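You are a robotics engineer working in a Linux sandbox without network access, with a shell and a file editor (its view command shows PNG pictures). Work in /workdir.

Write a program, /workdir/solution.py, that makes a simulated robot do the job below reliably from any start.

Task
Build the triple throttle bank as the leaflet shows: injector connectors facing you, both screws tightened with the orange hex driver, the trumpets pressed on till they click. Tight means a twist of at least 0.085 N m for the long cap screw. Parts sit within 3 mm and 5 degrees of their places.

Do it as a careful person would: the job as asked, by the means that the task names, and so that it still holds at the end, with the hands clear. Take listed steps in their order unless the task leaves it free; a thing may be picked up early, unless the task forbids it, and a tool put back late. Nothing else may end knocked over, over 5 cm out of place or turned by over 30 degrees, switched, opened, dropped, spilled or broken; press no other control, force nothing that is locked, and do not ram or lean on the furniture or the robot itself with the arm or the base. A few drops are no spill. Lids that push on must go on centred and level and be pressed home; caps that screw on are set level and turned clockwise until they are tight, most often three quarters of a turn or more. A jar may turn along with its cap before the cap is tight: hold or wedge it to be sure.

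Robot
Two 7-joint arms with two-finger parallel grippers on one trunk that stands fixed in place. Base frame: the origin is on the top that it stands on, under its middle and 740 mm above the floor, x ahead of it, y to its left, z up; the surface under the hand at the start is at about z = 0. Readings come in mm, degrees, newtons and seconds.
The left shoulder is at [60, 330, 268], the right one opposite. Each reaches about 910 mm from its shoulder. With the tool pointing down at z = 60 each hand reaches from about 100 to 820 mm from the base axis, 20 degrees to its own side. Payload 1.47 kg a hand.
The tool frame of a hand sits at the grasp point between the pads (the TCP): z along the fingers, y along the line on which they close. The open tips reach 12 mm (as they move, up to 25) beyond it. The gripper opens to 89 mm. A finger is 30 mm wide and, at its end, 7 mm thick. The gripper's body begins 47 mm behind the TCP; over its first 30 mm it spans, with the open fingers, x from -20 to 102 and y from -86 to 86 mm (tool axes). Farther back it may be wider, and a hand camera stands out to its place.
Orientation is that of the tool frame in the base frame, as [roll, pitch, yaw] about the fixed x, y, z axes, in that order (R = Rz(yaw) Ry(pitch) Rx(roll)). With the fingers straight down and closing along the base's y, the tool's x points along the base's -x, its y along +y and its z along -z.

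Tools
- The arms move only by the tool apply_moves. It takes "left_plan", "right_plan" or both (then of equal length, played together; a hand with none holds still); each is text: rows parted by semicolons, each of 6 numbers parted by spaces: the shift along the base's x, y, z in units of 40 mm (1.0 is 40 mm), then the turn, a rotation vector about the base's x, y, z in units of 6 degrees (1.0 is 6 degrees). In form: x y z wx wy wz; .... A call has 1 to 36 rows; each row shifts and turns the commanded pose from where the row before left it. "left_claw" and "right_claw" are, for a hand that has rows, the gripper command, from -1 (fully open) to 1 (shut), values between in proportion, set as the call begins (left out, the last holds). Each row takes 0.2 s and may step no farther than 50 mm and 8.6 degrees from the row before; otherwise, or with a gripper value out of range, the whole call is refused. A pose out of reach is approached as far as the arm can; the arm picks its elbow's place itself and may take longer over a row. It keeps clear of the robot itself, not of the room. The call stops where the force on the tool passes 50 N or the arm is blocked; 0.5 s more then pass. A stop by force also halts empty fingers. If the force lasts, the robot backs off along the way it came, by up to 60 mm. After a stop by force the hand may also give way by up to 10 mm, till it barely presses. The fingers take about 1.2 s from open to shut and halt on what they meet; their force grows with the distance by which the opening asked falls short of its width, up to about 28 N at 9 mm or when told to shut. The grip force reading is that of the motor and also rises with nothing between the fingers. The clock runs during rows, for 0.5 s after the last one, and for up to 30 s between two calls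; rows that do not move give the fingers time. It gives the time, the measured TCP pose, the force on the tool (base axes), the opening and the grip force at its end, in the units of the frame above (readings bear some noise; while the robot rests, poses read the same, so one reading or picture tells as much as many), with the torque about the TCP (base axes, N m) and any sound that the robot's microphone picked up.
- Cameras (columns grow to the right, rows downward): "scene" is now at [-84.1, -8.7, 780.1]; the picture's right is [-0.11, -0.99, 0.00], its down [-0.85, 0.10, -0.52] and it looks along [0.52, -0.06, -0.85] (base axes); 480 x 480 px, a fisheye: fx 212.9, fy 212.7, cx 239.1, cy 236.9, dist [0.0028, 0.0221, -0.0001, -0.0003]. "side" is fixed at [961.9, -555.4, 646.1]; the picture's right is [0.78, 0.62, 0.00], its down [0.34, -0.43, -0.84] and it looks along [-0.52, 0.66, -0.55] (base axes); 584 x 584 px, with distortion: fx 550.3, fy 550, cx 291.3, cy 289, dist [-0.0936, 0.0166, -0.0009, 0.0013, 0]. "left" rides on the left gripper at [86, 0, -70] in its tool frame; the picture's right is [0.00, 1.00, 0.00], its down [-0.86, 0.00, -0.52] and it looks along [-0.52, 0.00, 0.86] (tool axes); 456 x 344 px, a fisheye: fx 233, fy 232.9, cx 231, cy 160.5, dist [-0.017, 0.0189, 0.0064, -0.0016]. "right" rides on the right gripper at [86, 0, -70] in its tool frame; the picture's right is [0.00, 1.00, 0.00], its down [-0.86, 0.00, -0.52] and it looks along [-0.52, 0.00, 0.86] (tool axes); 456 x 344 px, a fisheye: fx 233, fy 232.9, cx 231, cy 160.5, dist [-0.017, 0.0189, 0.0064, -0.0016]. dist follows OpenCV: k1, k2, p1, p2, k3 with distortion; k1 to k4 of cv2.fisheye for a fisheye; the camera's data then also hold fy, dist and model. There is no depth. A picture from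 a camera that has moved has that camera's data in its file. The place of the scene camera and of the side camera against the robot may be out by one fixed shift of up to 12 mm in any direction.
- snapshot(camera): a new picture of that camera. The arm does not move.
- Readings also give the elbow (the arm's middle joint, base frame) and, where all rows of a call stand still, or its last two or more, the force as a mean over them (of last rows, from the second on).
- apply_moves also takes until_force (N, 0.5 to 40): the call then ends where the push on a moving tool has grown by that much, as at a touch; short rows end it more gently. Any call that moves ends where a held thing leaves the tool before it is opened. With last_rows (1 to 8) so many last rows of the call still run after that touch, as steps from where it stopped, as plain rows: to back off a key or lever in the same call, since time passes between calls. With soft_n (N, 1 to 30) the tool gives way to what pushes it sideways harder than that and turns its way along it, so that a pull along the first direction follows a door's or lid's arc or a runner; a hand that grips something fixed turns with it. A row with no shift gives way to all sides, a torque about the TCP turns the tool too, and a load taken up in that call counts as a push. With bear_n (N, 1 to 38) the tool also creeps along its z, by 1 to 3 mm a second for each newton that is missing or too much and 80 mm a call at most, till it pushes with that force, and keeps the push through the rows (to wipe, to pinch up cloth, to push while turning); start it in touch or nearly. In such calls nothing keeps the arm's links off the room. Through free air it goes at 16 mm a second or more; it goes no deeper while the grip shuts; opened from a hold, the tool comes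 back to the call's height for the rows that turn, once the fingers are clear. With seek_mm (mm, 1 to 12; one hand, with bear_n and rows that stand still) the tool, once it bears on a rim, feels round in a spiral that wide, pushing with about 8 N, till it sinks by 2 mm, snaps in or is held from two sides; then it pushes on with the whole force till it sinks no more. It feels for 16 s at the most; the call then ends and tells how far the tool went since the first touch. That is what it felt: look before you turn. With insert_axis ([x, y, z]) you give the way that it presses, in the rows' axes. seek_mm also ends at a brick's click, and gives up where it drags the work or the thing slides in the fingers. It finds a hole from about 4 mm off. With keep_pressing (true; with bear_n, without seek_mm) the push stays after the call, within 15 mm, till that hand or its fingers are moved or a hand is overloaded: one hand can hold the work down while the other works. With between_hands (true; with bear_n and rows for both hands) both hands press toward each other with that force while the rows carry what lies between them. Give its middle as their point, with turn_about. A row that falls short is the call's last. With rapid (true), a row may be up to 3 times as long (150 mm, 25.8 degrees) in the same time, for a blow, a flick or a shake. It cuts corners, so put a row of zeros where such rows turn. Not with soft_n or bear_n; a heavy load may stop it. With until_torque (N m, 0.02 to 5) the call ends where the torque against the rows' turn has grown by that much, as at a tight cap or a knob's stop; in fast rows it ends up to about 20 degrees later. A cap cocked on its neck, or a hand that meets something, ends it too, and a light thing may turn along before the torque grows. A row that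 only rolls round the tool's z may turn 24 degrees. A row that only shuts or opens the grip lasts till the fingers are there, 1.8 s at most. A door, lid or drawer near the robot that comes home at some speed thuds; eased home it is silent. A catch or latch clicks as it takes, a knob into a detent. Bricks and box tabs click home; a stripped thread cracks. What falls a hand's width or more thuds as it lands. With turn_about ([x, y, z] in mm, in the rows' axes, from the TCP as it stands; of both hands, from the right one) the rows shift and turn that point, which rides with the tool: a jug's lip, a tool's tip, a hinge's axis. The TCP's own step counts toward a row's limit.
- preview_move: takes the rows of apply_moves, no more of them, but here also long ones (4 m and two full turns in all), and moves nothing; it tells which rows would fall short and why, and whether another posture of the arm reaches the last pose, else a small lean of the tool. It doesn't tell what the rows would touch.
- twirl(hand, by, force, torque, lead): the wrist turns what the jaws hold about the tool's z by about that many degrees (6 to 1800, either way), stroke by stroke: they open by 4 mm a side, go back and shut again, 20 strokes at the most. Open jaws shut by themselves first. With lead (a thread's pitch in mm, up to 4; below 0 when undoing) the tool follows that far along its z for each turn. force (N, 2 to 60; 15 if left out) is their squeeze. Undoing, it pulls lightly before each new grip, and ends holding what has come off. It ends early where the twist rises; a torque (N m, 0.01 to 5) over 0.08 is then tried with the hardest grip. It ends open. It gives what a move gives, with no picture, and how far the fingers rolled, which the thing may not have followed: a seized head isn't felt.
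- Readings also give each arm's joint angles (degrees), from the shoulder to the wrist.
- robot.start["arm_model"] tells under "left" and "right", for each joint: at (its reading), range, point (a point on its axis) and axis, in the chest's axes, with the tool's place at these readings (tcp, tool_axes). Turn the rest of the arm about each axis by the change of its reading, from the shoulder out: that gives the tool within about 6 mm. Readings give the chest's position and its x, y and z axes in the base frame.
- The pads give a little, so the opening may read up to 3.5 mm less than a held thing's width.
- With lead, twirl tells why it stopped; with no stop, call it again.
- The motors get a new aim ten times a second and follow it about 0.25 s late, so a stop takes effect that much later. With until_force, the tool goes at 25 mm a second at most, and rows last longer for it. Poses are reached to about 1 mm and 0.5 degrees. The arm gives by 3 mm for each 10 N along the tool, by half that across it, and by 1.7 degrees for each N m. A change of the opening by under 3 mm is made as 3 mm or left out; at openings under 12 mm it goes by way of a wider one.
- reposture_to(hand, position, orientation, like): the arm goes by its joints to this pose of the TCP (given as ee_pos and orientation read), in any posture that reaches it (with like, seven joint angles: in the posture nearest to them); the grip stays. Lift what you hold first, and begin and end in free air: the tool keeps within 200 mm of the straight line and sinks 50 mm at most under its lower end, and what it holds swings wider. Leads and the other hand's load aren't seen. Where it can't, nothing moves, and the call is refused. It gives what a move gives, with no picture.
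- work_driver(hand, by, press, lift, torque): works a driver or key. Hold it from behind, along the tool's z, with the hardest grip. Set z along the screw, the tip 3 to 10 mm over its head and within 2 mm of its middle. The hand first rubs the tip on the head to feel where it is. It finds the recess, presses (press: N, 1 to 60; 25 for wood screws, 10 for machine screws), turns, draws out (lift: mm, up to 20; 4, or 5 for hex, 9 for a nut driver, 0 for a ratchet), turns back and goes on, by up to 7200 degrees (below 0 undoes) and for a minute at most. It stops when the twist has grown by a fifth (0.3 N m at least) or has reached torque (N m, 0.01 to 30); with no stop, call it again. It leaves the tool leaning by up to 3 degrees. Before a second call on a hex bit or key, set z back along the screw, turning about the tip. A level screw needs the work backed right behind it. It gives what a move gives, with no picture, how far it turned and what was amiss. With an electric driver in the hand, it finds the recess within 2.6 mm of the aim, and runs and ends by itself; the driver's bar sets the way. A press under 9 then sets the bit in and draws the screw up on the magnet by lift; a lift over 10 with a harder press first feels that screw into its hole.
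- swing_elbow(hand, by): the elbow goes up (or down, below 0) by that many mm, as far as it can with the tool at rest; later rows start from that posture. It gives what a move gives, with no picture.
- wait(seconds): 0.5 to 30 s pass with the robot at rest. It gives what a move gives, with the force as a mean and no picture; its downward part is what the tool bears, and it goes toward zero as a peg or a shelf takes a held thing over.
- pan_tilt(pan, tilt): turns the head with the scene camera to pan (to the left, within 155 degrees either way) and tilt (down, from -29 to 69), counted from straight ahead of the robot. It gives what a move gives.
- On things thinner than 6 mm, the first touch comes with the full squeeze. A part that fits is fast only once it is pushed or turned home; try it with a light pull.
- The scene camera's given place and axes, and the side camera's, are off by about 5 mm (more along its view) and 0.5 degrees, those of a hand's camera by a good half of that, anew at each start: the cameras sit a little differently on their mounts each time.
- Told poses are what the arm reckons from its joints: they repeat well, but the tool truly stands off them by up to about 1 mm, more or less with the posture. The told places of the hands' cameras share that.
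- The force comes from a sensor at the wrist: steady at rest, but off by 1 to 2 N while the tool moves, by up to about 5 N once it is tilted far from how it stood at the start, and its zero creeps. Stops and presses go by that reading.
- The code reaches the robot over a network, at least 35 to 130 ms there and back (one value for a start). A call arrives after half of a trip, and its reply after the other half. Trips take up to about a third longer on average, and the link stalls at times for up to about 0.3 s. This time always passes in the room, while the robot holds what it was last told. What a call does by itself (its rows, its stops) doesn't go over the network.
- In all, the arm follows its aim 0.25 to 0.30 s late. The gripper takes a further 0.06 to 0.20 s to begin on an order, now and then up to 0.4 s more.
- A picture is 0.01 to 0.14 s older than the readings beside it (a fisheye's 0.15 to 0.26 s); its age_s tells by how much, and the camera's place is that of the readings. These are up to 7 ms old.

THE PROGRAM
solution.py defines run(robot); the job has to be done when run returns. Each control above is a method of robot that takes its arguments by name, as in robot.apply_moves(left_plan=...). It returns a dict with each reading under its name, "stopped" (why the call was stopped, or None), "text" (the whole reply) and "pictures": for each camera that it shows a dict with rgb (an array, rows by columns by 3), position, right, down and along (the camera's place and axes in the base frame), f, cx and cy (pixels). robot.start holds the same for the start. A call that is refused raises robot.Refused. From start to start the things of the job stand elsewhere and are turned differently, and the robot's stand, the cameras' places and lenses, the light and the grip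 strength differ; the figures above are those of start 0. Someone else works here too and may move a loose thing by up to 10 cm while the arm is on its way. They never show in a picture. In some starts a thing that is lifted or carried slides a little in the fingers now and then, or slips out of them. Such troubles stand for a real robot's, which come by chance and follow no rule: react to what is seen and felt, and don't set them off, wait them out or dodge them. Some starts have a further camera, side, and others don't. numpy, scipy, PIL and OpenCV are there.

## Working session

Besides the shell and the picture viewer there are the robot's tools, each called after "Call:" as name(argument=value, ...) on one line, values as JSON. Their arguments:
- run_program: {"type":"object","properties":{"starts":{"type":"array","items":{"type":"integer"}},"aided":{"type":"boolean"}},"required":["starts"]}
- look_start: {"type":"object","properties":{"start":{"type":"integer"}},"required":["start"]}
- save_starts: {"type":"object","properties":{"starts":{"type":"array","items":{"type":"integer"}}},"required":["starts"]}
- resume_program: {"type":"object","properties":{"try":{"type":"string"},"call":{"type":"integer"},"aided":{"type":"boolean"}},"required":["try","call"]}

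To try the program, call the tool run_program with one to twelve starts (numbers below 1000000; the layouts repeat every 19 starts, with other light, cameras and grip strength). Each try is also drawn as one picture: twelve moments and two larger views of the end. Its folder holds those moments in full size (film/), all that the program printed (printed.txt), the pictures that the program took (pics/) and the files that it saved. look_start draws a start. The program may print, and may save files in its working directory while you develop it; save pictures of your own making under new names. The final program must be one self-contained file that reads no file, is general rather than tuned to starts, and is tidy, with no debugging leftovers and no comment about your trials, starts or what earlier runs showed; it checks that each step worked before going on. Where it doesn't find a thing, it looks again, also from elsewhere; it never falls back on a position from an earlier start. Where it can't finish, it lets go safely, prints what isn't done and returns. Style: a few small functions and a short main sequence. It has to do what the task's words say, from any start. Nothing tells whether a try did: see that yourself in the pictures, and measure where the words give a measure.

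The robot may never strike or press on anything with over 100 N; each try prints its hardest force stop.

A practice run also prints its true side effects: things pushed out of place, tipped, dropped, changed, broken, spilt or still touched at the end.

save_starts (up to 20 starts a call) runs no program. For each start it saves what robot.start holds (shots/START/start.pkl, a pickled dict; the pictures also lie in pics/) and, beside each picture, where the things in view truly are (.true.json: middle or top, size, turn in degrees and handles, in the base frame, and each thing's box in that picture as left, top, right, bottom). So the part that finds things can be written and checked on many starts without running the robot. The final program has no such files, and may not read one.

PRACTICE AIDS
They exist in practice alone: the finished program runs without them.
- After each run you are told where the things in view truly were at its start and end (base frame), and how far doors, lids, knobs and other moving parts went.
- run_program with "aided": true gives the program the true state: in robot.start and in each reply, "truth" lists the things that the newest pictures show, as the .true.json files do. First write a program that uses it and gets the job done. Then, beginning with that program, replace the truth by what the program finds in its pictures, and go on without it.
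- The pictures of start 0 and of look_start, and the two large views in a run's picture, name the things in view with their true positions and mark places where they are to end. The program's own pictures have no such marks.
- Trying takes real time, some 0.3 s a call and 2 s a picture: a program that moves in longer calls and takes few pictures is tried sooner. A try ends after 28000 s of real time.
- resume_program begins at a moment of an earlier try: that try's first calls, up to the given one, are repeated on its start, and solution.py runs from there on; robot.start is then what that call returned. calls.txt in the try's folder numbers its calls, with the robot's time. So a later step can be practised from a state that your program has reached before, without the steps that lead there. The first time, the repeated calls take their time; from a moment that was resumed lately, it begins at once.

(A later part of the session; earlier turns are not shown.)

View /workdir/my/a.png

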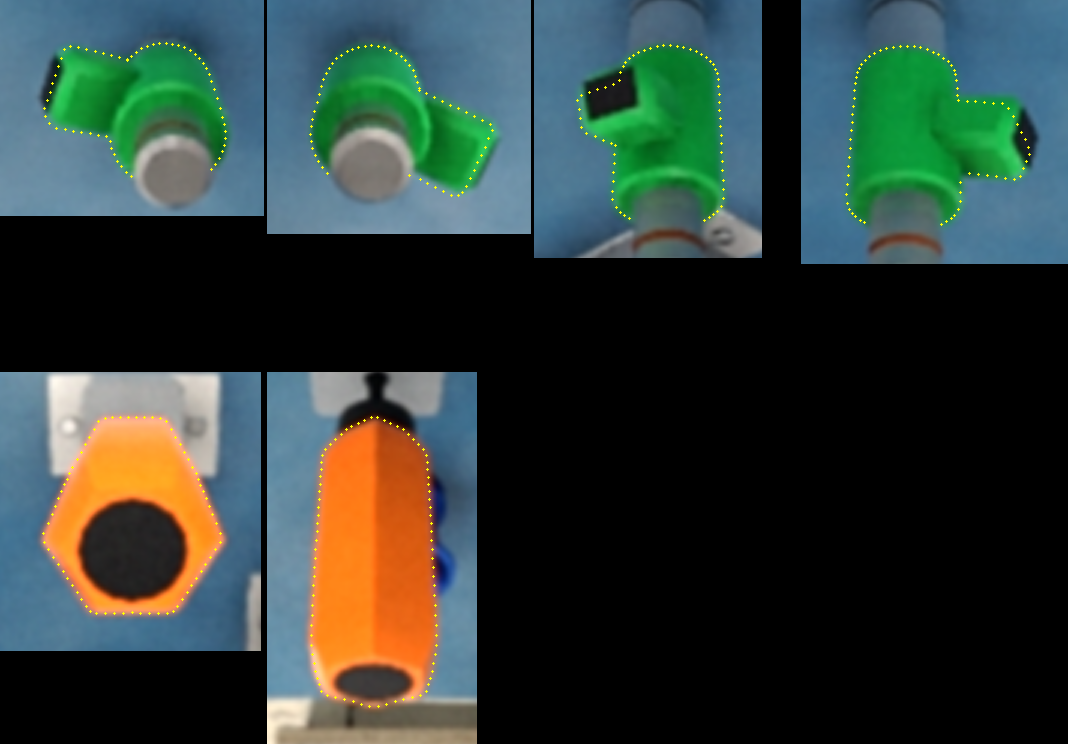

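```bash
cd /workdir && ls src dev runs && cat src/a_geometry.py src/b_things.py
```

```text
dev:
__pycache__
build.py
exp.py
fitbody.py
kin.py
lay.py
mont.py
off.py
rec.py
show.py
sol.py
t1.py
t10.py
t11.py
t12.py
t13.py
t2.py
t3.py
t4.py
t5.py
t6.py
t7.py
t8.py
t9.py
vis.py
xlib.py

runs:
002_start0
003_start0
004_start0
005_start17
005_start4
006_start4
007_start4
008_start4
009_start0
009_start1
009_start10
009_start13
009_start14
009_start15
009_start18
009_start2
009_start3
009_start5
009_start6
009_start7
010_start0
011_start3
012_start4
013_start4

src:
a_geometry.py
b_things.py
c_vision.py
d_search.py
e_arm.py
f_cell.py
"""Builds the triple throttle bank: seals, injectors, spacers, rail, screws, trumpets.

Poses are 4 x 4 matrices in the base frame; lengths are in mm, angles in degrees.
"""
from collections import namedtuple
from itertools import product

import cv2
import numpy as np
from numpy.linalg import inv, norm
from scipy.spatial.transform import Rotation


class Trouble(Exception):
    """A step that did not work."""


# ---------------------------------------------------------------- geometry

def pose(x=0, y=0, z=0, rx=0, ry=0, rz=0):
    """A shift and a turn (as a rotation vector)."""
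    T = np.eye(4)
    T[:3, :3] = cv2.Rodrigues(np.radians([float(rx), ry, rz]))[0]
    T[:3, 3] = x, y, z
    return T


def apply(T, points):
    return np.asarray(points, float) @ T[:3, :3].T + T[:3, 3]


def place(T):
    return T[:3, 3]


def heading(T):
    return np.degrees(np.arctan2(T[1, 0], T[0, 0]))


def turn_between(a, b):
    """The rotation vector, in base axes, that turns pose a into pose b."""
    return Rotation.from_matrix(b[:3, :3] @ a[:3, :3].T).as_rotvec(degrees=True)


def wrap(angle):
    return (angle + 180) % 360 - 180


def circle(r, z, x=0, y=0, n=24):
    a = np.arange(n) * 2 * np.pi / n
    return np.c_[x + r * np.cos(a), y + r * np.sin(a), np.full(n, z)]


def tube(r, z0, z1, x=0, y=0, n=24):
    return np.vstack([circle(r, z0, x, y, n), circle(r, z1, x, y, n)])


def block(xs, ys, zs):
    return np.array(list(product(xs, ys, zs)), float)


def rim(r, z, x=0, y=0, bright_inside=True):
    """A round edge as pairs of points, with its brighter side to the left."""
    points = circle(r, z, x, y, int(12 + 1.5 * r))[::1 if bright_inside else -1]
    return np.stack([points, np.roll(points, -1, 0)], 1)


# ---------------------------------------------------------------- the things

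BENCH_RGB = np.array([54, 82, 100])
# The mix of R, G, B that brings a colour out, and its bounds in (log R/G, log B/G).
COLOURS = {
    "red": ((1, -1, 0), (0.4, -0.5), (9, 0.7)),
    "green": ((-0.4, 1, -0.6), (-9, -9), (-0.5, -0.25)),
    "brass": ((0.5, 0.5, -1), (-0.3, -9), (0.6, -0.3)),
    "blue": ((0, -1.2, 1), (-9, 0.42), (0.2, 9)),
    "orange": ((1, 0, -1), (0.3, -9), (9, -0.25)),
    "grey": ((0.33, 0.33, 0.33), (-0.16, -0.16), (0.16, 0.16)),
    "bench": (None, (-0.6, 0.03), (-0.2, 0.33)),
}

Kind = namedtuple("Kind", "name colour solids hiding rests")


def standing(turns=1):
    return [pose(rz=a) for a in np.arange(turns) * 360 / turns]


SEAL = Kind("seal", "red", [tube(12.5, 0, 12)], [], standing())
INJECTOR = Kind("injector", "green", [tube(9.75, 20, 50), block((0, 24), (-7, 7), (33, 47))],
                [tube(6, 50, 68)], standing(18))
SPACER = Kind("spacer", "brass", [tube(7.3, 0, 30)], [], standing())
RAIL = Kind("rail", "red",
            [block((-9, 9), (y, y + 25), (14, 32)) for y in range(-100, 100, 25)]
            + [tube(11, 0, 14, 0, y) for y in (-80, 0, 80)]
            + [np.vstack([tube(8, 0, 5, 25, y), block([0], (y - 8, y + 8), (0, 5))]) for y in (-40, 40)],
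            [], standing(48))
TRUMPET = Kind("trumpet", "blue", [tube(24, 0, 14), tube(20, 14, 40), tube(27, 42, 46)], [], standing())
DRIVER = Kind("driver", "orange", [tube(15.5, 75, 152, n=6)], [], standing(9))

SEATS = [(0, y) for y in (-80, 0, 80)]
POSTS = [(25, y) for y in (-40, 40)]
BORES = [(-50, y) for y in (-80, 0, 80)]
BODY_EDGES = np.vstack(
    [rim(16.6, 49, *at) for at in SEATS] + [rim(8.1, 44, *at, False) for at in SEATS]
    + [rim(11.6, 66, *at) for at in POSTS] + [rim(2.85, 59, *at, False) for at in POSTS]
    + [rim(20.55, 83.5, *at) for at in BORES] + [rim(16.7, 83.5, *at, False) for at in BORES])


def reach_of_tips(width):
    """How far the finger tips stand beyond the TCP at an opening."""
    return np.sqrt(55 ** 2 - (width / 2 - 8.9) ** 2) - 30


def hand_boxes(width):
    """The fingers, their links, the gripper's body and the camera, in tool axes."""
    tip, half, boxes = reach_of_tips(width), width / 2, []
    for side in (-1, 1):
        boxes += [((-15, 15), sorted([side * half, side * (half + 8)]), (tip - 14, tip)),
                  ((-15, 15), sorted([side * half, side * (half + 15)]), (tip - 45, tip - 14)),
                  ((-15, 15), sorted([side * half, side * (half + 40)]), (-77, tip - 45))]
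    return boxes + [((-62, 38), (-52, 52), (-150, -47)), ((38, 104), (-18, 18), (-150, -68))]
```

```bash
cd /workdir && cat src/c_vision.py src/d_search.py
```

```text
# ---------------------------------------------------------------- pictures

class View:
    """A hand camera's picture, white-balanced on the bench top."""

    def __init__(self, picture, arm):
        self.arm, self.tool = arm, arm.tool
        self.focal = np.array([picture["f"], picture["fy"]])
        self.centre = np.array([picture["cx"], picture["cy"]])
        self.bend = np.r_[picture["dist"][::-1], 1]
        self.told = pose(*picture["position"])
        axes = np.array([picture[k] for k in ("right", "down", "along")], float).T
        self.told[:3, :3] = Rotation.from_matrix(axes).as_matrix()
        rgb = cv2.GaussianBlur(picture["rgb"].astype(np.float32), (0, 0), 0.7)
        r, g, b = np.moveaxis(rgb, 2, 0)
        bench = (b > 1.3 * r) & (g > 1.15 * r) & (b < 1.55 * g) & (g > 25)
        self.rgb = rgb * np.float32(BENCH_RGB / np.median(rgb[bench], 0)) if bench.any() else rgb
        level = np.log(self.rgb + 6)
        self.tint = level[..., ::2] - level[..., 1:2]
        rows, columns = np.indices(r.shape)
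        lens = np.hypot(columns - self.centre[0], rows - self.centre[1]) < 1.05 * self.focal[0]
        hand = self.draw([block(*b) for b in hand_boxes(arm.width)[:-2]], self.tool)
        self.clear = cv2.erode(np.uint8(lens & ~hand & (rows < 0.85 * len(r))), np.ones((5, 5)),
                               borderValue=0) > 0

    @property
    def eye(self):
        return self.told @ self.arm.lens_fix

    def project(self, points):
        p = apply(inv(self.eye), points)
        r = np.hypot(p[..., 0], p[..., 1]) + 1e-9
        angle = np.arctan2(r, p[..., 2])
        scale = angle * np.polyval(self.bend, np.minimum(angle, 1.3) ** 2) / r
        return p[..., :2] * scale[..., None] * self.focal + self.centre

    def on_level(self, pixel, z):
        """Where the ray through a pixel meets the height z."""
        d = (pixel - self.centre) / self.focal
        angle = r = norm(d) + 1e-9
        for _ in range(6):
            angle = r / np.polyval(self.bend, angle ** 2)
        ray = self.eye[:3, :3] @ np.r_[np.sin(angle) * d / r, np.cos(angle)]
        return place(self.eye) + ray * (z - self.eye[2, 3]) / min(ray[2], -1e-3)

    def mask(self, colour):
        low, high = COLOURS[colour][1:]
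        return (cv2.inRange(self.tint, low, high) > 0) & self.clear

    def channel(self, colour):
        return self.rgb @ np.float32(COLOURS[colour][0])

    def draw(self, solids, T):
        canvas = np.zeros(self.rgb.shape[:2], np.uint8)
        for solid in solids:
            corners = np.int32(self.project(apply(T, solid)) * 8)
            cv2.fillConvexPoly(canvas, cv2.convexHull(corners), 1, shift=3)
        return canvas > 0

    def outline(self, solids, T, hiding=()):
        """The silhouette of convex solids as pairs of points in their own frame."""
        edges = []
        for solid in solids:
            corners = np.float32(self.project(apply(T, solid)))
            order = cv2.convexHull(corners, clockwise=True, returnPoints=False)[:, 0]
            for i, j in zip(order, np.roll(order, -1)):
                run = np.linspace(solid[i], solid[j], 2 + int(norm(corners[i] - corners[j]) / 3))
                edges += zip(run, run[1:])
        edges = np.array(edges)
        pixel, outward = self.edge_pixels(apply(T, edges))
        return edges[sample(self.draw([*solids, *hiding], T), pixel + 2.5 * outward) < 0.5]

    def edge_pixels(self, edges):
        """Each edge's middle in the picture and the way to its darker side."""
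        along = self.project(edges[:, 1]) - self.project(edges[:, 0])
        along /= norm(along, axis=1, keepdims=True) + 1e-9
        return self.project(edges.mean(1)), along[:, ::-1] * [-1, 1]


def sample(image, pixels):
    pixels = np.float32(pixels)
    flat = pixels.ndim == 2
    values = cv2.remap(np.float32(image), pixels[None] if flat else pixels, None, cv2.INTER_LINEAR)
    return values[0] if flat else values


def nearest_edges(image, pixel, outward, reach):
    """How far outward the picture falls most steeply, and how steeply."""
    steps = np.arange(-reach - 1, reach + 1.01, 0.5)
    profile = sample(image, pixel[:, None] + steps[:, None] * outward[:, None])
    slope, steps = profile[:, :-2] - profile[:, 2:], steps[2:-2]
    before, here, after = slope[:, :-2], slope[:, 1:-1], slope[:, 2:]
    peaks = np.where((here >= before) & (here > after), np.maximum(here, 0), 0)
    best = np.arange(len(pixel)), (peaks * np.exp(-0.5 * (steps / reach) ** 2)).argmax(1)
    fine = 0.25 * (before - after)[best] / np.minimum((before - 2 * here + after)[best], -1e-6)
    return steps[best[1]] + np.clip(fine, -0.5, 0.5), peaks[best]


def fit(views, edges_of, colour, T, freedom, axes=None, reach=6, lens=0):
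    """Moves the pose T till its edges lie on those in the pictures.

    freedom is the spread allowed in each shift and turn about axes; with lens, the camera's
    mount is fitted too. Returns the pose and the share of edges that were found.
    """
    axes = pose(*place(T)) if axes is None else axes
    spread = np.r_[freedom, np.multiply(lens, [4, 4, 4, 1, 1, 1]), 0.3] + 1e-5
    images, total = [view.channel(colour) for view in views], np.zeros(13)
    for reach in np.round(2 * np.geomspace(reach, 2, 7)) / 2:
        rows = []
        for view, image in zip(views, images):
            edges = apply(T, edges_of(view, T))
            if len(edges) == 0:
                continue
            pixel, outward = view.edge_pixels(edges)
            points = edges.mean(1)
            pull = np.stack([((view.project(points + e) - pixel) * outward).sum(1) * 10
                             for e in 0.1 * np.eye(3)], 1)
            own, camera = (np.c_[pull @ F[:3, :3],
                                 np.radians(np.cross(points - place(F), pull) @ F[:3, :3])]
                           for F in (axes, view.eye))
            offset, strength = nearest_edges(image, pixel, outward, reach)
            table = np.c_[own, -camera, np.ones(len(own)), offset - total[12], strength]
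            rows += list(table[sample(view.clear, pixel) > 0.9])
        if len(rows) < 8:
            return T, 0.0
        rows = np.array(rows)
        J, offset, strength = rows[:, :13], rows[:, 13], rows[:, 14]
        strength = np.clip(strength / max(2, 0.6 * np.percentile(strength, 75)), 0, 1)
        weight = 3 * strength / (1 + (offset / (0.4 * reach)) ** 2) ** 2
        step = np.linalg.solve(J.T @ (J * weight[:, None]) + np.diag(spread ** -2),
                               J.T @ (weight * offset) - total / spread ** 2)
        total += step
        T = axes @ pose(*step[:6]) @ inv(axes) @ T
        if lens:
            views[0].arm.lens_fix = views[0].arm.lens_fix @ pose(*step[6:12])
    return T, np.mean((strength > 0.4) & (abs(offset) < 1.2))


def overlap(a, b):
    return np.count_nonzero(a & b) / max(1, np.count_nonzero(a | b))


def centroid(mask):
    m = cv2.moments(np.uint8(mask), True)
    return np.array([m["m10"], m["m01"]]) / max(1, m["m00"])


def blobs(view, colour):
    """The patches of a colour, with their holes filled."""
    mask = cv2.morphologyEx(np.uint8(view.mask(colour)), cv2.MORPH_CLOSE, np.ones((3, 3)))
    for contour in cv2.findContours(mask, cv2.RETR_EXTERNAL, cv2.CHAIN_APPROX_SIMPLE)[0]:
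        if cv2.contourArea(contour) > 25:
            yield cv2.drawContours(np.zeros_like(mask), [contour], 0, 1, -1) > 0


def recognise(view, kind, blob):
    """The resting pose in which a part best covers a patch, and how well it does."""
    best, middle = (0, None), np.vstack(kind.solids).mean(0)
    pixel = centroid(blob)
    for T in kind.rests:
        z = apply(T, middle)[2]
        seen = view.on_level(pixel, z)
        T = pose(*(seen - apply(T, middle))) @ T
        drawn = view.draw(kind.solids, T)
        if not 0.4 < np.count_nonzero(blob) / max(1, np.count_nonzero(drawn)) < 1.8:
            continue
        T = pose(*(seen - view.on_level(centroid(drawn), z))) @ T
        best = max(best, (overlap(blob, view.draw(kind.solids, T)), T), key=lambda b: b[0])
    return best


# ---------------------------------------------------------------- finding things on the bench

CELL = 2.0
GRID = np.stack(np.meshgrid(np.arange(100, 700, CELL), np.arange(-660, 660, CELL), indexing="ij"), -1)


def flatten(view, image, z):
    """A picture laid out on the grid at the height z."""
    return sample(image * view.clear, view.project(np.dstack([GRID, np.full(GRID.shape[:2], z)])))


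def best_pose(layers, headings):
    """The place and heading at which the spots of all layers score highest."""
    best = (-np.inf, None)
    for a in headings:
        score = sum(np.roll(image, -np.rint(apply(pose(rz=a), [*spot, 0])[:2] / CELL).astype(int), (0, 1))
                    for image, spots in layers for spot in spots)
        at = np.unravel_index(score.argmax(), score.shape)
        best = max(best, (score[at], pose(*GRID[at], rz=a)), key=lambda b: b[0])
    return best


def ring_response(flat, rings):
    """How strongly the grid shows rings of (radius, weight) round each cell."""
    distance = CELL * np.hypot(*np.mgrid[-14:15, -14:15])
    bands = [(abs(distance - r) < 1.6, weight) for r, weight in rings]
    return cv2.filter2D(flat, -1, sum(weight * band / band.sum() for band, weight in bands))


def fit_body(views, T, freedom=(9, 9, 0, 0, 0, 3), **options):
    return fit(views, lambda view, T: BODY_EDGES, "grey", T, freedom, **options)


def find_body(views):
    """The throttle body, known by the bright rims of its bores, seats and posts."""
    found = []
    for view in views:
        grey, layers = view.channel("grey") * view.mask("grey"), []
        for z, r, spots in ((83.5, 18.6, BORES), (49, 14, SEATS), (66, 9.5, POSTS)):
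            response = ring_response(flatten(view, grey, z), ((r, 1), (r - 6, -0.5), (r + 6, -0.5)))
            layers.append((np.minimum(cv2.dilate(response, np.ones((2, 2))), 40), spots))
        score, T = best_pose(layers, range(0, 360, 3))
        found.append((score, *fit_body([view], T, reach=3)))
    score, T, share = max(found, key=lambda f: f[0] * f[2])
    return T if share > 0.45 else None


def find_leaflet(views, bare):
    """The leaflet, known by its white front edge and the bare bench round it."""
    white = sum(flatten(view, view.mask("grey") & (view.channel("grey") > 110), 0) for view in views)
    inside = np.float32(np.minimum(white, 1) - 2 * bare)
    front, side = np.linspace(-204, 204, 14), np.linspace(-20, 90, 4)
    layers = [(inside, [(91, y) for y in front] + list(product(side, (-205, 205)))),
              (np.float32(bare), [(101, y) for y in front] + list(product(side, (-215, 215))))]
    layers = [(cv2.blur(image, (4, 4)), spots) for image, spots in layers]
    rough = heading(best_pose(layers, range(-60, 61, 4))[1])
    score, T = best_pose(layers, rough + np.arange(-3, 3.1))
    return T if score > 22 else None


def on_bench(view, blob):
    """Whether a patch is wholly in view and borders on the bare bench."""
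    near = (cv2.dilate(np.uint8(blob), np.ones((13, 13))) > 0) & ~blob
    return view.clear[near].mean() > 0.9 and view.mask("bench")[near].mean() > 0.2
```

```bash
cd /workdir && cat src/e_arm.py src/f_cell.py; cat solution.py; cat dev/build.py dev/rec.py dev/off.py
```

```text
# ---------------------------------------------------------------- the arms

CAMERA_MOUNT = np.array([86.2, 0, -70])
ELBOW_LIMIT = -88  # a sign hangs behind the robot


def down(x, y, z, yaw=0, lean=0):
    """A tool pose with the fingers down; with lean they point away from the camera's side."""
    return pose(x, y, z, rz=yaw) @ pose(rx=180) @ pose(ry=-lean)


def raised(T, by):
    return pose(z=by) @ T


def gap_to_boxes(points, boxes):
    low, high = np.transpose(boxes, (2, 0, 1))[:, :, None]
    beyond = np.maximum(low - points, points - high)
    return (norm(np.maximum(beyond, 0), axis=2) + np.minimum(beyond.max(2), 0)).min(initial=99)


def gap_to_rod(points, a, b, radius):
    along = np.clip((points - a) @ (b - a) / ((b - a) @ (b - a)), 0, 1)
    return norm(points - a - along[:, None] * (b - a), axis=1).min(initial=999) - radius


class Arm:
    def __init__(self, cell, name):
        self.cell, self.name, self.side = cell, name, 1 if name == "left" else -1
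        model, chest = cell.reply["arm_model"][name], pose(*cell.reply["chest position"])
        chest[:3, :3] = np.transpose(cell.reply["chest axes"])
        self.angles0, self.tool0 = np.array(model["at"]), chest @ pose(*model["tcp"])
        self.tool0[:3, :3] = chest[:3, :3] @ np.transpose(model["tool_axes"])
        self.points0 = apply(chest, model["point"])
        self.axes0 = model["axis"] @ chest[:3, :3].T / norm(model["axis"], axis=1, keepdims=True)
        self.lens_fix, self.offsets, self.load = np.eye(4), [], []

    def read(self, what):
        return np.array(self.cell.reply[f"{self.name}_{what}"], float)

    @property
    def width(self):
        return float(self.read("width"))

    @property
    def tool(self):
        """The tool's pose, in the frame of the camera's readings."""
        T = pose(*(self.read("ee_pos") - np.mean(self.offsets or [0], 0)))
        T[:3, :3] = Rotation.from_euler("xyz", self.read("orientation"), degrees=True).as_matrix()
        return T

    def azimuth(self, T):
        x, y, _ = place(T) - self.points0[1]
        return np.degrees(np.arctan2(y, x))

    def joints(self, angles):
        """The tool's pose and each joint's point and axis."""
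        T, points, axes = np.eye(4), [], []
        for point, axis, angle in zip(self.points0, self.axes0, angles - self.angles0):
            points.append(apply(T, point))
            axes.append(T[:3, :3] @ axis)
            turn = pose(0, 0, 0, *axis * angle)
            turn[:3, 3] = point - apply(turn, point)
            T = T @ turn
        return T @ self.tool0, np.array(points), np.array(axes)

    def solve(self, tool, first):
        """The joint angles for a tool pose with the first joint given, if there are any."""
        inward = -self.side * self.azimuth(tool)
        q = np.array([first, 0, inward - first, 125, 0, 55, inward + self.side * heading(tool)])
        for _ in range(25):
            T, points, axes = self.joints(q)
            error = np.r_[(place(tool) - place(T)) / 5, turn_between(T, tool)]
            if abs(error).max() < 0.03:
                q = wrap(q)
                return q if (abs(q) < (120, 65, 110, 172, 90, 140, 162)).all() else None
            J = np.c_[np.radians(np.cross(axes, place(T) - points)) / 5, axes][1:].T
            step = np.linalg.solve(J.T @ J + 1e-3 * np.eye(6), J.T @ error)
            q[1:] += step * min(1, 25 / abs(step).max())
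        return None

    def hand_room(self, tool, width=None):
        """The gap between the hand, with what it holds, and the things on the bench."""
        points = apply(inv(tool), self.cell.obstacles)
        points = points[norm(points, axis=1) < 220]
        return gap_to_boxes(points, hand_boxes(self.width if width is None else width) + self.load)

    def link_room(self, angles):
        """The gap between the arm's links and the tall things round it."""
        tool, p, a = self.joints(angles)
        housing = p[1] - 78 * self.side * a[1]
        rods = [(p[1], housing, 52), (housing, housing + 0.4 * (p[2] - housing), 52),
                (p[1], p[2], 52), (p[3], p[4], 56), (p[4] - 45 * a[5], p[4] + 45 * a[5], 48),
                (p[4], apply(tool, (0, 0, -240)), 48), (*apply(tool, [(0, 0, -150), (0, 0, -260)]), 46)]
        tall = self.cell.obstacles[self.cell.obstacles[:, 2] > 110]
        behind = p[3, 0] - 60 * abs(a[3, 0]) - ELBOW_LIMIT
        return min(behind, *(gap_to_rod(tall, *rod) for rod in rods))

    def posture(self, tool):
        """The usual joint angles for a tool pose, or others that leave the links more room."""
        usual, best = max(30, -0.6 * self.side * self.azimuth(tool)), (0, None)
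        for first in usual + np.array([0, 15, -15, 30, -30, 50, -50]):
            q = self.solve(tool, first)
            if q is not None:
                best = max(best, (self.link_room(q), q), key=lambda b: b[0])
            if best[0] > 15:
                break
        return best[1]

    def way_room(self, way):
        """The least gap on a way by the joints, its two ends apart."""
        stops = np.vstack([np.linspace(a, b, 3 + int(abs(b - a).max() / 3))
                           for a, b in zip(way, way[1:])])
        tools = [self.joints(q)[0] for q in stops]
        low = 25 + max([box[2][1] for box in self.load], default=0)
        gaps = [min(self.hand_room(T), self.link_room(q) + 5, T[2, 3] - low) for T, q in zip(tools, stops)]
        for end in (0, -1):
            gaps[:] = [max(g, 20) if g > min(gaps[end], 8) - 1 and norm(place(T) - place(tools[end])) < 40
                       else g for g, T in zip(gaps, tools)]
        return min(gaps)

    def routes(self, goal):
        yield [goal]
        for z in (150, 200, 260, 340):
            start, end = ([raised(T, z - T[2, 3])] * int(z > T[2, 3] + 10) for T in (self.tool, goal))
            yield start + end + [goal]
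            yield start + [down(420, 330 * self.side, z)] + end + [goal]

    def travel(self, goal):
        """Goes to a pose by the first route that is well clear of everything."""
        best = (2, None, None)
        for route in self.routes(goal):
            way = [self.read("joint angles"), *map(self.posture, route)]
            if all(q is not None for q in way):
                best = max(best, (self.way_room(way), route, way[1:]), key=lambda b: b[0])
            if best[0] > 17:
                break
        if best[1] is None:
            raise Trouble(f"the {self.name} hand has no free way to {place(goal).round()}")
        for T, q in zip(*best[1:]):
            angles = Rotation.from_matrix(T[:3, :3]).as_euler("xyz", degrees=True)
            if self.cell.call("reposture_to", hand=self.name, position=place(T).tolist(),
                              orientation=angles.tolist(), like=q.tolist()):
                raise Trouble(self.cell.reply["stopped"])

    def move(self, goal, step=30, **options):
        """Goes straight to a pose; tells why it stopped, if it did."""
        shift, turn = place(goal) - place(self.tool), turn_between(self.tool, goal)
        rows = 1 + int(max(norm(shift) / step, norm(turn) / 8))
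        row = " ".join(f"{v:.5f}" for v in np.r_[shift / 40, turn / 6] / rows)
        return self.cell.call("apply_moves", **{f"{self.name}_plan": ";".join([row] * rows)}, **options)

    def grip(self, width):
        claw = float(np.clip(1 - width / 44.5, -1, 1))
        self.cell.call("apply_moves", **{f"{self.name}_plan": "0 0 0 0 0 0", f"{self.name}_claw": claw})

    def look(self):
        self.cell.call("wait", seconds=0.5)
        picture = self.cell.robot.snapshot(camera=self.name)["pictures"][self.name]
        self.offsets.append(self.read("ee_pos") + self.tool[:3, :3] @ CAMERA_MOUNT - picture["position"])
        return View(picture, self)

    def view_pose(self, point, yaw, distance, lean=0):
        """The tool pose from which the camera sees a point from nearly above."""
        T = down(0, 0, 0, yaw, lean)
        return pose(*(point - apply(T, CAMERA_MOUNT + distance * np.array([-0.3, 0, 0.95])))) @ T

    def park(self):
        goal = down(420, 470 * self.side, 320)
        if norm(place(goal) - place(self.tool)) > 10:
            self.travel(goal)


# ---------------------------------------------------------------- what is known of the bench

Part = namedtuple("Part", "kind pose score")
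Fixture = namedtuple("Fixture", "pose size")
LOOSE = (RAIL, TRUMPET, DRIVER, INJECTOR, SEAL, SPACER)
SURVEY = [(400, 420), (560, 420), (560, 100), (400, 100)]


def sheet(xs, ys, z, spacing=8):
    return block(*(np.linspace(a, b, 2 + int((b - a) / spacing)) for a, b in (xs, ys)), [z])


BODY_TOP = np.vstack([sheet((-85, 47), (-150, 150), 12), sheet((-74, -26), (-134, 134), 84),
                      sheet((-26, 37), (-97, 97), 66)])
LEAFLET_FACE = np.vstack([sheet((-96, 96), (-210, 210), 4, 12),
                          apply(pose(96, ry=60), sheet((-306, 0), (-210, 210), 0, 12))])


def corners(kind):
    return np.vstack(kind.solids + kind.hiding)


def within(T, points, half_x, half_y):
    local = apply(inv(T), points)
    return (abs(local[..., 0]) < half_x) & (abs(local[..., 1]) < half_y)


class Cell:
    """The robot and its picture of the bench."""

    def __init__(self, robot):
        self.robot, self.reply = robot, robot.start
        self.arms = [Arm(self, "right"), Arm(self, "left")]
        self.body = self.leaflet = None
        self.parts, self.built, self.fixtures = [], [], []
        self.bare = np.zeros(GRID.shape[:2], bool)
        self.update_obstacles()

    def call(self, control, **arguments):
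        try:
            self.reply = getattr(self.robot, control)(**arguments)
        except self.robot.Refused as refusal:
            raise Trouble(str(refusal)) from None
        return self.reply["stopped"]

    def arm_for(self, T):
        """The arm on the side of a pose, with the other one out of its way."""
        arm, other = self.arms[::-1] if T[1, 3] > 0 else self.arms
        other.park()
        return arm

    def update_obstacles(self, without=None):
        clouds = [apply(p.pose, corners(p.kind)) for p in self.parts + self.built if p is not without]
        clouds += [apply(f.pose, sheet(*np.outer(f.size, (-0.5, 0.5)), 32)) for f in self.fixtures]
        clouds += [apply(T, cloud) for T, cloud in ((self.body, BODY_TOP), (self.leaflet, LEAFLET_FACE))
                   if T is not None]
        self.obstacles = np.vstack(clouds + [np.empty((0, 3))])

    def taken(self, points, margin):
        """Which points lie under the body or the leaflet."""
        return (within(self.body @ pose(-19), points, 66 + margin, 150 + margin)
                | within(self.leaflet, points, 96 + margin, 210 + margin))

    def note(self, view):
        """Brings the list of loose parts up to date with a picture."""
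        bench = view.mask("bench")
        drawn = [view.draw(p.kind.solids, p.pose) for p in self.parts]
        self.parts = [p for p, d in zip(self.parts, drawn) if d.sum() < 30 or bench[d].mean() < 0.75]
        for kind in LOOSE:
            for blob in blobs(view, kind.colour):
                score, T = recognise(view, kind, blob) if on_bench(view, blob) else (0, None)
                if score < 0.55 or self.taken(place(T), -3) or (abs(place(T))[:2] > 700).any():
                    continue
                rivals = [p for p in self.parts if p.kind.colour == kind.colour and
                          norm((apply(p.pose, corners(p.kind)) - place(T))[:, :2], axis=1).min() < 18
                          or p.kind is kind and norm(place(p.pose) - place(T)) < 30]
                score -= norm(place(view.eye) - place(T)) / 1000
                if all(p.kind is kind and p.score < score or kind is RAIL is not p.kind for p in rivals):
                    self.parts = [p for p in self.parts if not any(p is r for r in rivals)]
                    self.parts.append(Part(kind, T, score))
        self.update_obstacles()

    def find_fixtures(self):
        """Whatever else stands on the bench, as boxes."""
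        points = np.dstack([GRID, np.zeros(GRID.shape[:2])])
        covered = np.uint8(~self.bare & ~self.taken(points, 8))
        for part in self.parts:
            if part.kind is not DRIVER:
                cells = (apply(part.pose, corners(part.kind))[:, :2] - GRID[0, 0]) / CELL
                cv2.fillConvexPoly(covered, cv2.convexHull(np.int32(cells[:, ::-1])), 0)
        covered = cv2.morphologyEx(covered, cv2.MORPH_OPEN, np.ones((9, 9)))
        self.fixtures = []
        for contour in cv2.findContours(covered, cv2.RETR_EXTERNAL, cv2.CHAIN_APPROX_SIMPLE)[0]:
            middle, size, angle = cv2.minAreaRect(np.float32(GRID[0, 0] + CELL * contour[:, 0, ::-1]))
            if 25 < min(size) and max(size) < 250 and 250 < middle[0] < 640:
                self.fixtures.append(Fixture(pose(*middle, rz=angle), np.array(size)))
        self.update_obstacles()

    def sweep(self, arm, spots):
        views = []
        for x, y in spots:
            arm.travel(down(x, y * arm.side, 300))
            views.append(arm.look())
        return views

    def map_bench(self, views):
        self.bare = np.max([flatten(view, view.mask("bench"), 0) for view in views], 0) > 0.5
        self.leaflet = find_leaflet(views, self.bare)
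        self.update_obstacles()

    def calibrate(self, arm, body):
        """Fits the camera's mount, and the body as this arm sees it, from several sides."""
        views = []
        for y, yaw, distance in ((-90, 0, 125), (0, -70, 170), (0, 0, 210), (0, 70, 170), (90, 0, 125)):
            arm.travel(arm.view_pose(apply(body, (-15, y, 70)), yaw, distance))
            views.append(arm.look())
        for reach in (8, 3):
            body, share = fit_body(views, body, reach=reach, lens=1)
        if share < 0.6:
            raise Trouble("the throttle body is not seen clearly")
        arm.body = self.body = body

    def survey(self):
        """Each hand looks over its side of the bench and is calibrated on the body."""
        views = []
        self.arms[1].park()
        for arm in self.arms:
            own = self.sweep(arm, SURVEY)
            body = find_body(own)
            if body is None:
                own += self.sweep(arm, [(480, 260), (480, -60), (580, -60)])
                body = find_body(own)
            if body is None:
                raise Trouble("the throttle body was not found")
            views += own
            self.body = body
            self.map_bench(views)
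            self.calibrate(arm, body)
            arm.park()
        self.map_bench(views)
        if self.leaflet is None:
            raise Trouble("the leaflet was not found, so the arms cannot keep clear of it")
        for view in views:
            self.note(view)
        self.find_fixtures()


import sys; sys.path.insert(0,'/workdir/dev')
from sol import *
from rec import Rec
def run(robot):
    robot=Rec(robot); c=Cell(robot)
    for j in (30,60):
      for a in c.arms:
        T=down(520,330*a.side,300); q=a.solve(T,j)
        c.call('reposture_to',hand=a.name,position=place(T).tolist(),orientation=[180,0,0],like=q.tolist())
      for pan in (-60,60):
        c.call('pan_tilt',pan=pan,tilt=55); c.call('wait',seconds=0.5); robot.snapshot(camera='scene')
    robot.save()
import glob
open('/workdir/dev/sol.py','w').write(''.join(open(f).read() for f in sorted(glob.glob('/workdir/src/*.py'))).rstrip()+'\n')
"""Recording proxy for development."""
import pickle,sys
class Rec:
    def __init__(s,robot): s._r=robot; s.start=robot.start; s.Refused=robot.Refused; s.log=[('start',{},robot.start)]; s.truth=robot.start.get('truth')
    def __getattr__(s,name):
        f=getattr(s._r,name)
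        def g(**k):
            try: r=f(**k)
            except s.Refused as e: s.log.append((name,k,str(e))); raise
            s.log.append((name,k,dict(r))); return r
        return g
    def save(s): pickle.dump(s.log,open('calls.pkl','wb'))
class Refused(Exception): pass
class Done(BaseException): pass
class Replay:
    Refused=Refused
    def __init__(s,f,stop=None): s.log=pickle.load(open(f,'rb')); s.start=s.log[0][2]; s.i=0; s.stop=stop or len(s.log)-1
    def __getattr__(s,name):
        def g(**k):
            s.i+=1
            if s.i>s.stop: raise Done()
            n,kk,r=s.log[s.i]
            if n!=name: print('DIVERGED at',s.i,n,name); raise Done()
            if isinstance(r,str): raise Refused(r)
            return r
        return g
import sys,pickle; sys.path.insert(0,'/workdir/dev')
import build
from sol import *
from mont import mont
from lay import things
np.set_printoptions(precision=2,suppress=True,linewidth=170)
def load(f): return pickle.load(open(f,'rb'))
class FakeArm:
    def __init__(s): s.lens_fix=np.eye(4)
def views(f):
    arms={'left':FakeArm(),'right':FakeArm()}; out=[]
    for d in load(f):
        h=d['cam']
        if h not in arms: continue
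        a=arms[h]; a.tool=pose(*d[h+'_pos']); a.tool[:3,:3]=d[h+'_R']; a.width=d[h+'_w']
        v=View(d,a); v.tag=d['tag']; v.hand=h; out.append(v)
    return out
def show(v,pts=None,scale=4,gain=1.5,pad=14,box=None):
    im=cv2.resize(np.clip(v.rgb*gain,0,255).astype(np.uint8),None,fx=scale,fy=scale,interpolation=cv2.INTER_CUBIC)
    if pts is not None and len(pts):
        uv=v.project(pts)
        for u,w in (uv+.5)*scale-.5: cv2.circle(im,(int(round(u)),int(round(w))),1,(255,255,0),-1)
        if box is None: box=np.r_[np.maximum(uv.min(0)-pad,0),uv.max(0)+pad].astype(int)
    if box is not None and len(box): im=im[box[1]*scale:box[3]*scale,box[0]*scale:box[2]*scale]
    return im
from rec import Replay,Done
import sol
def replay(run,fn=None,stop=None):
    r=Replay(f'/workdir/runs/{run}/calls.pkl',stop); V=[]; c=Cell(r); old=Arm.look
    def look(s):
        v=old(s); v.i=r.i; v.hand=s.name; V.append(v); return v
    Arm.look=look
    try: (fn or Cell.survey)(c)
    except Done: pass
    finally: Arm.look=old
    return c,V
def closeups(f):
    out={}
    for name,p,h,tool,pic,fix in load(f):
        a=FakeArm(); a.lens_fix=fix; a.tool=tool; a.width=88.7
        out.setdefault(name,(p,[]))[1].append(View(pic,a))
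    return out
```

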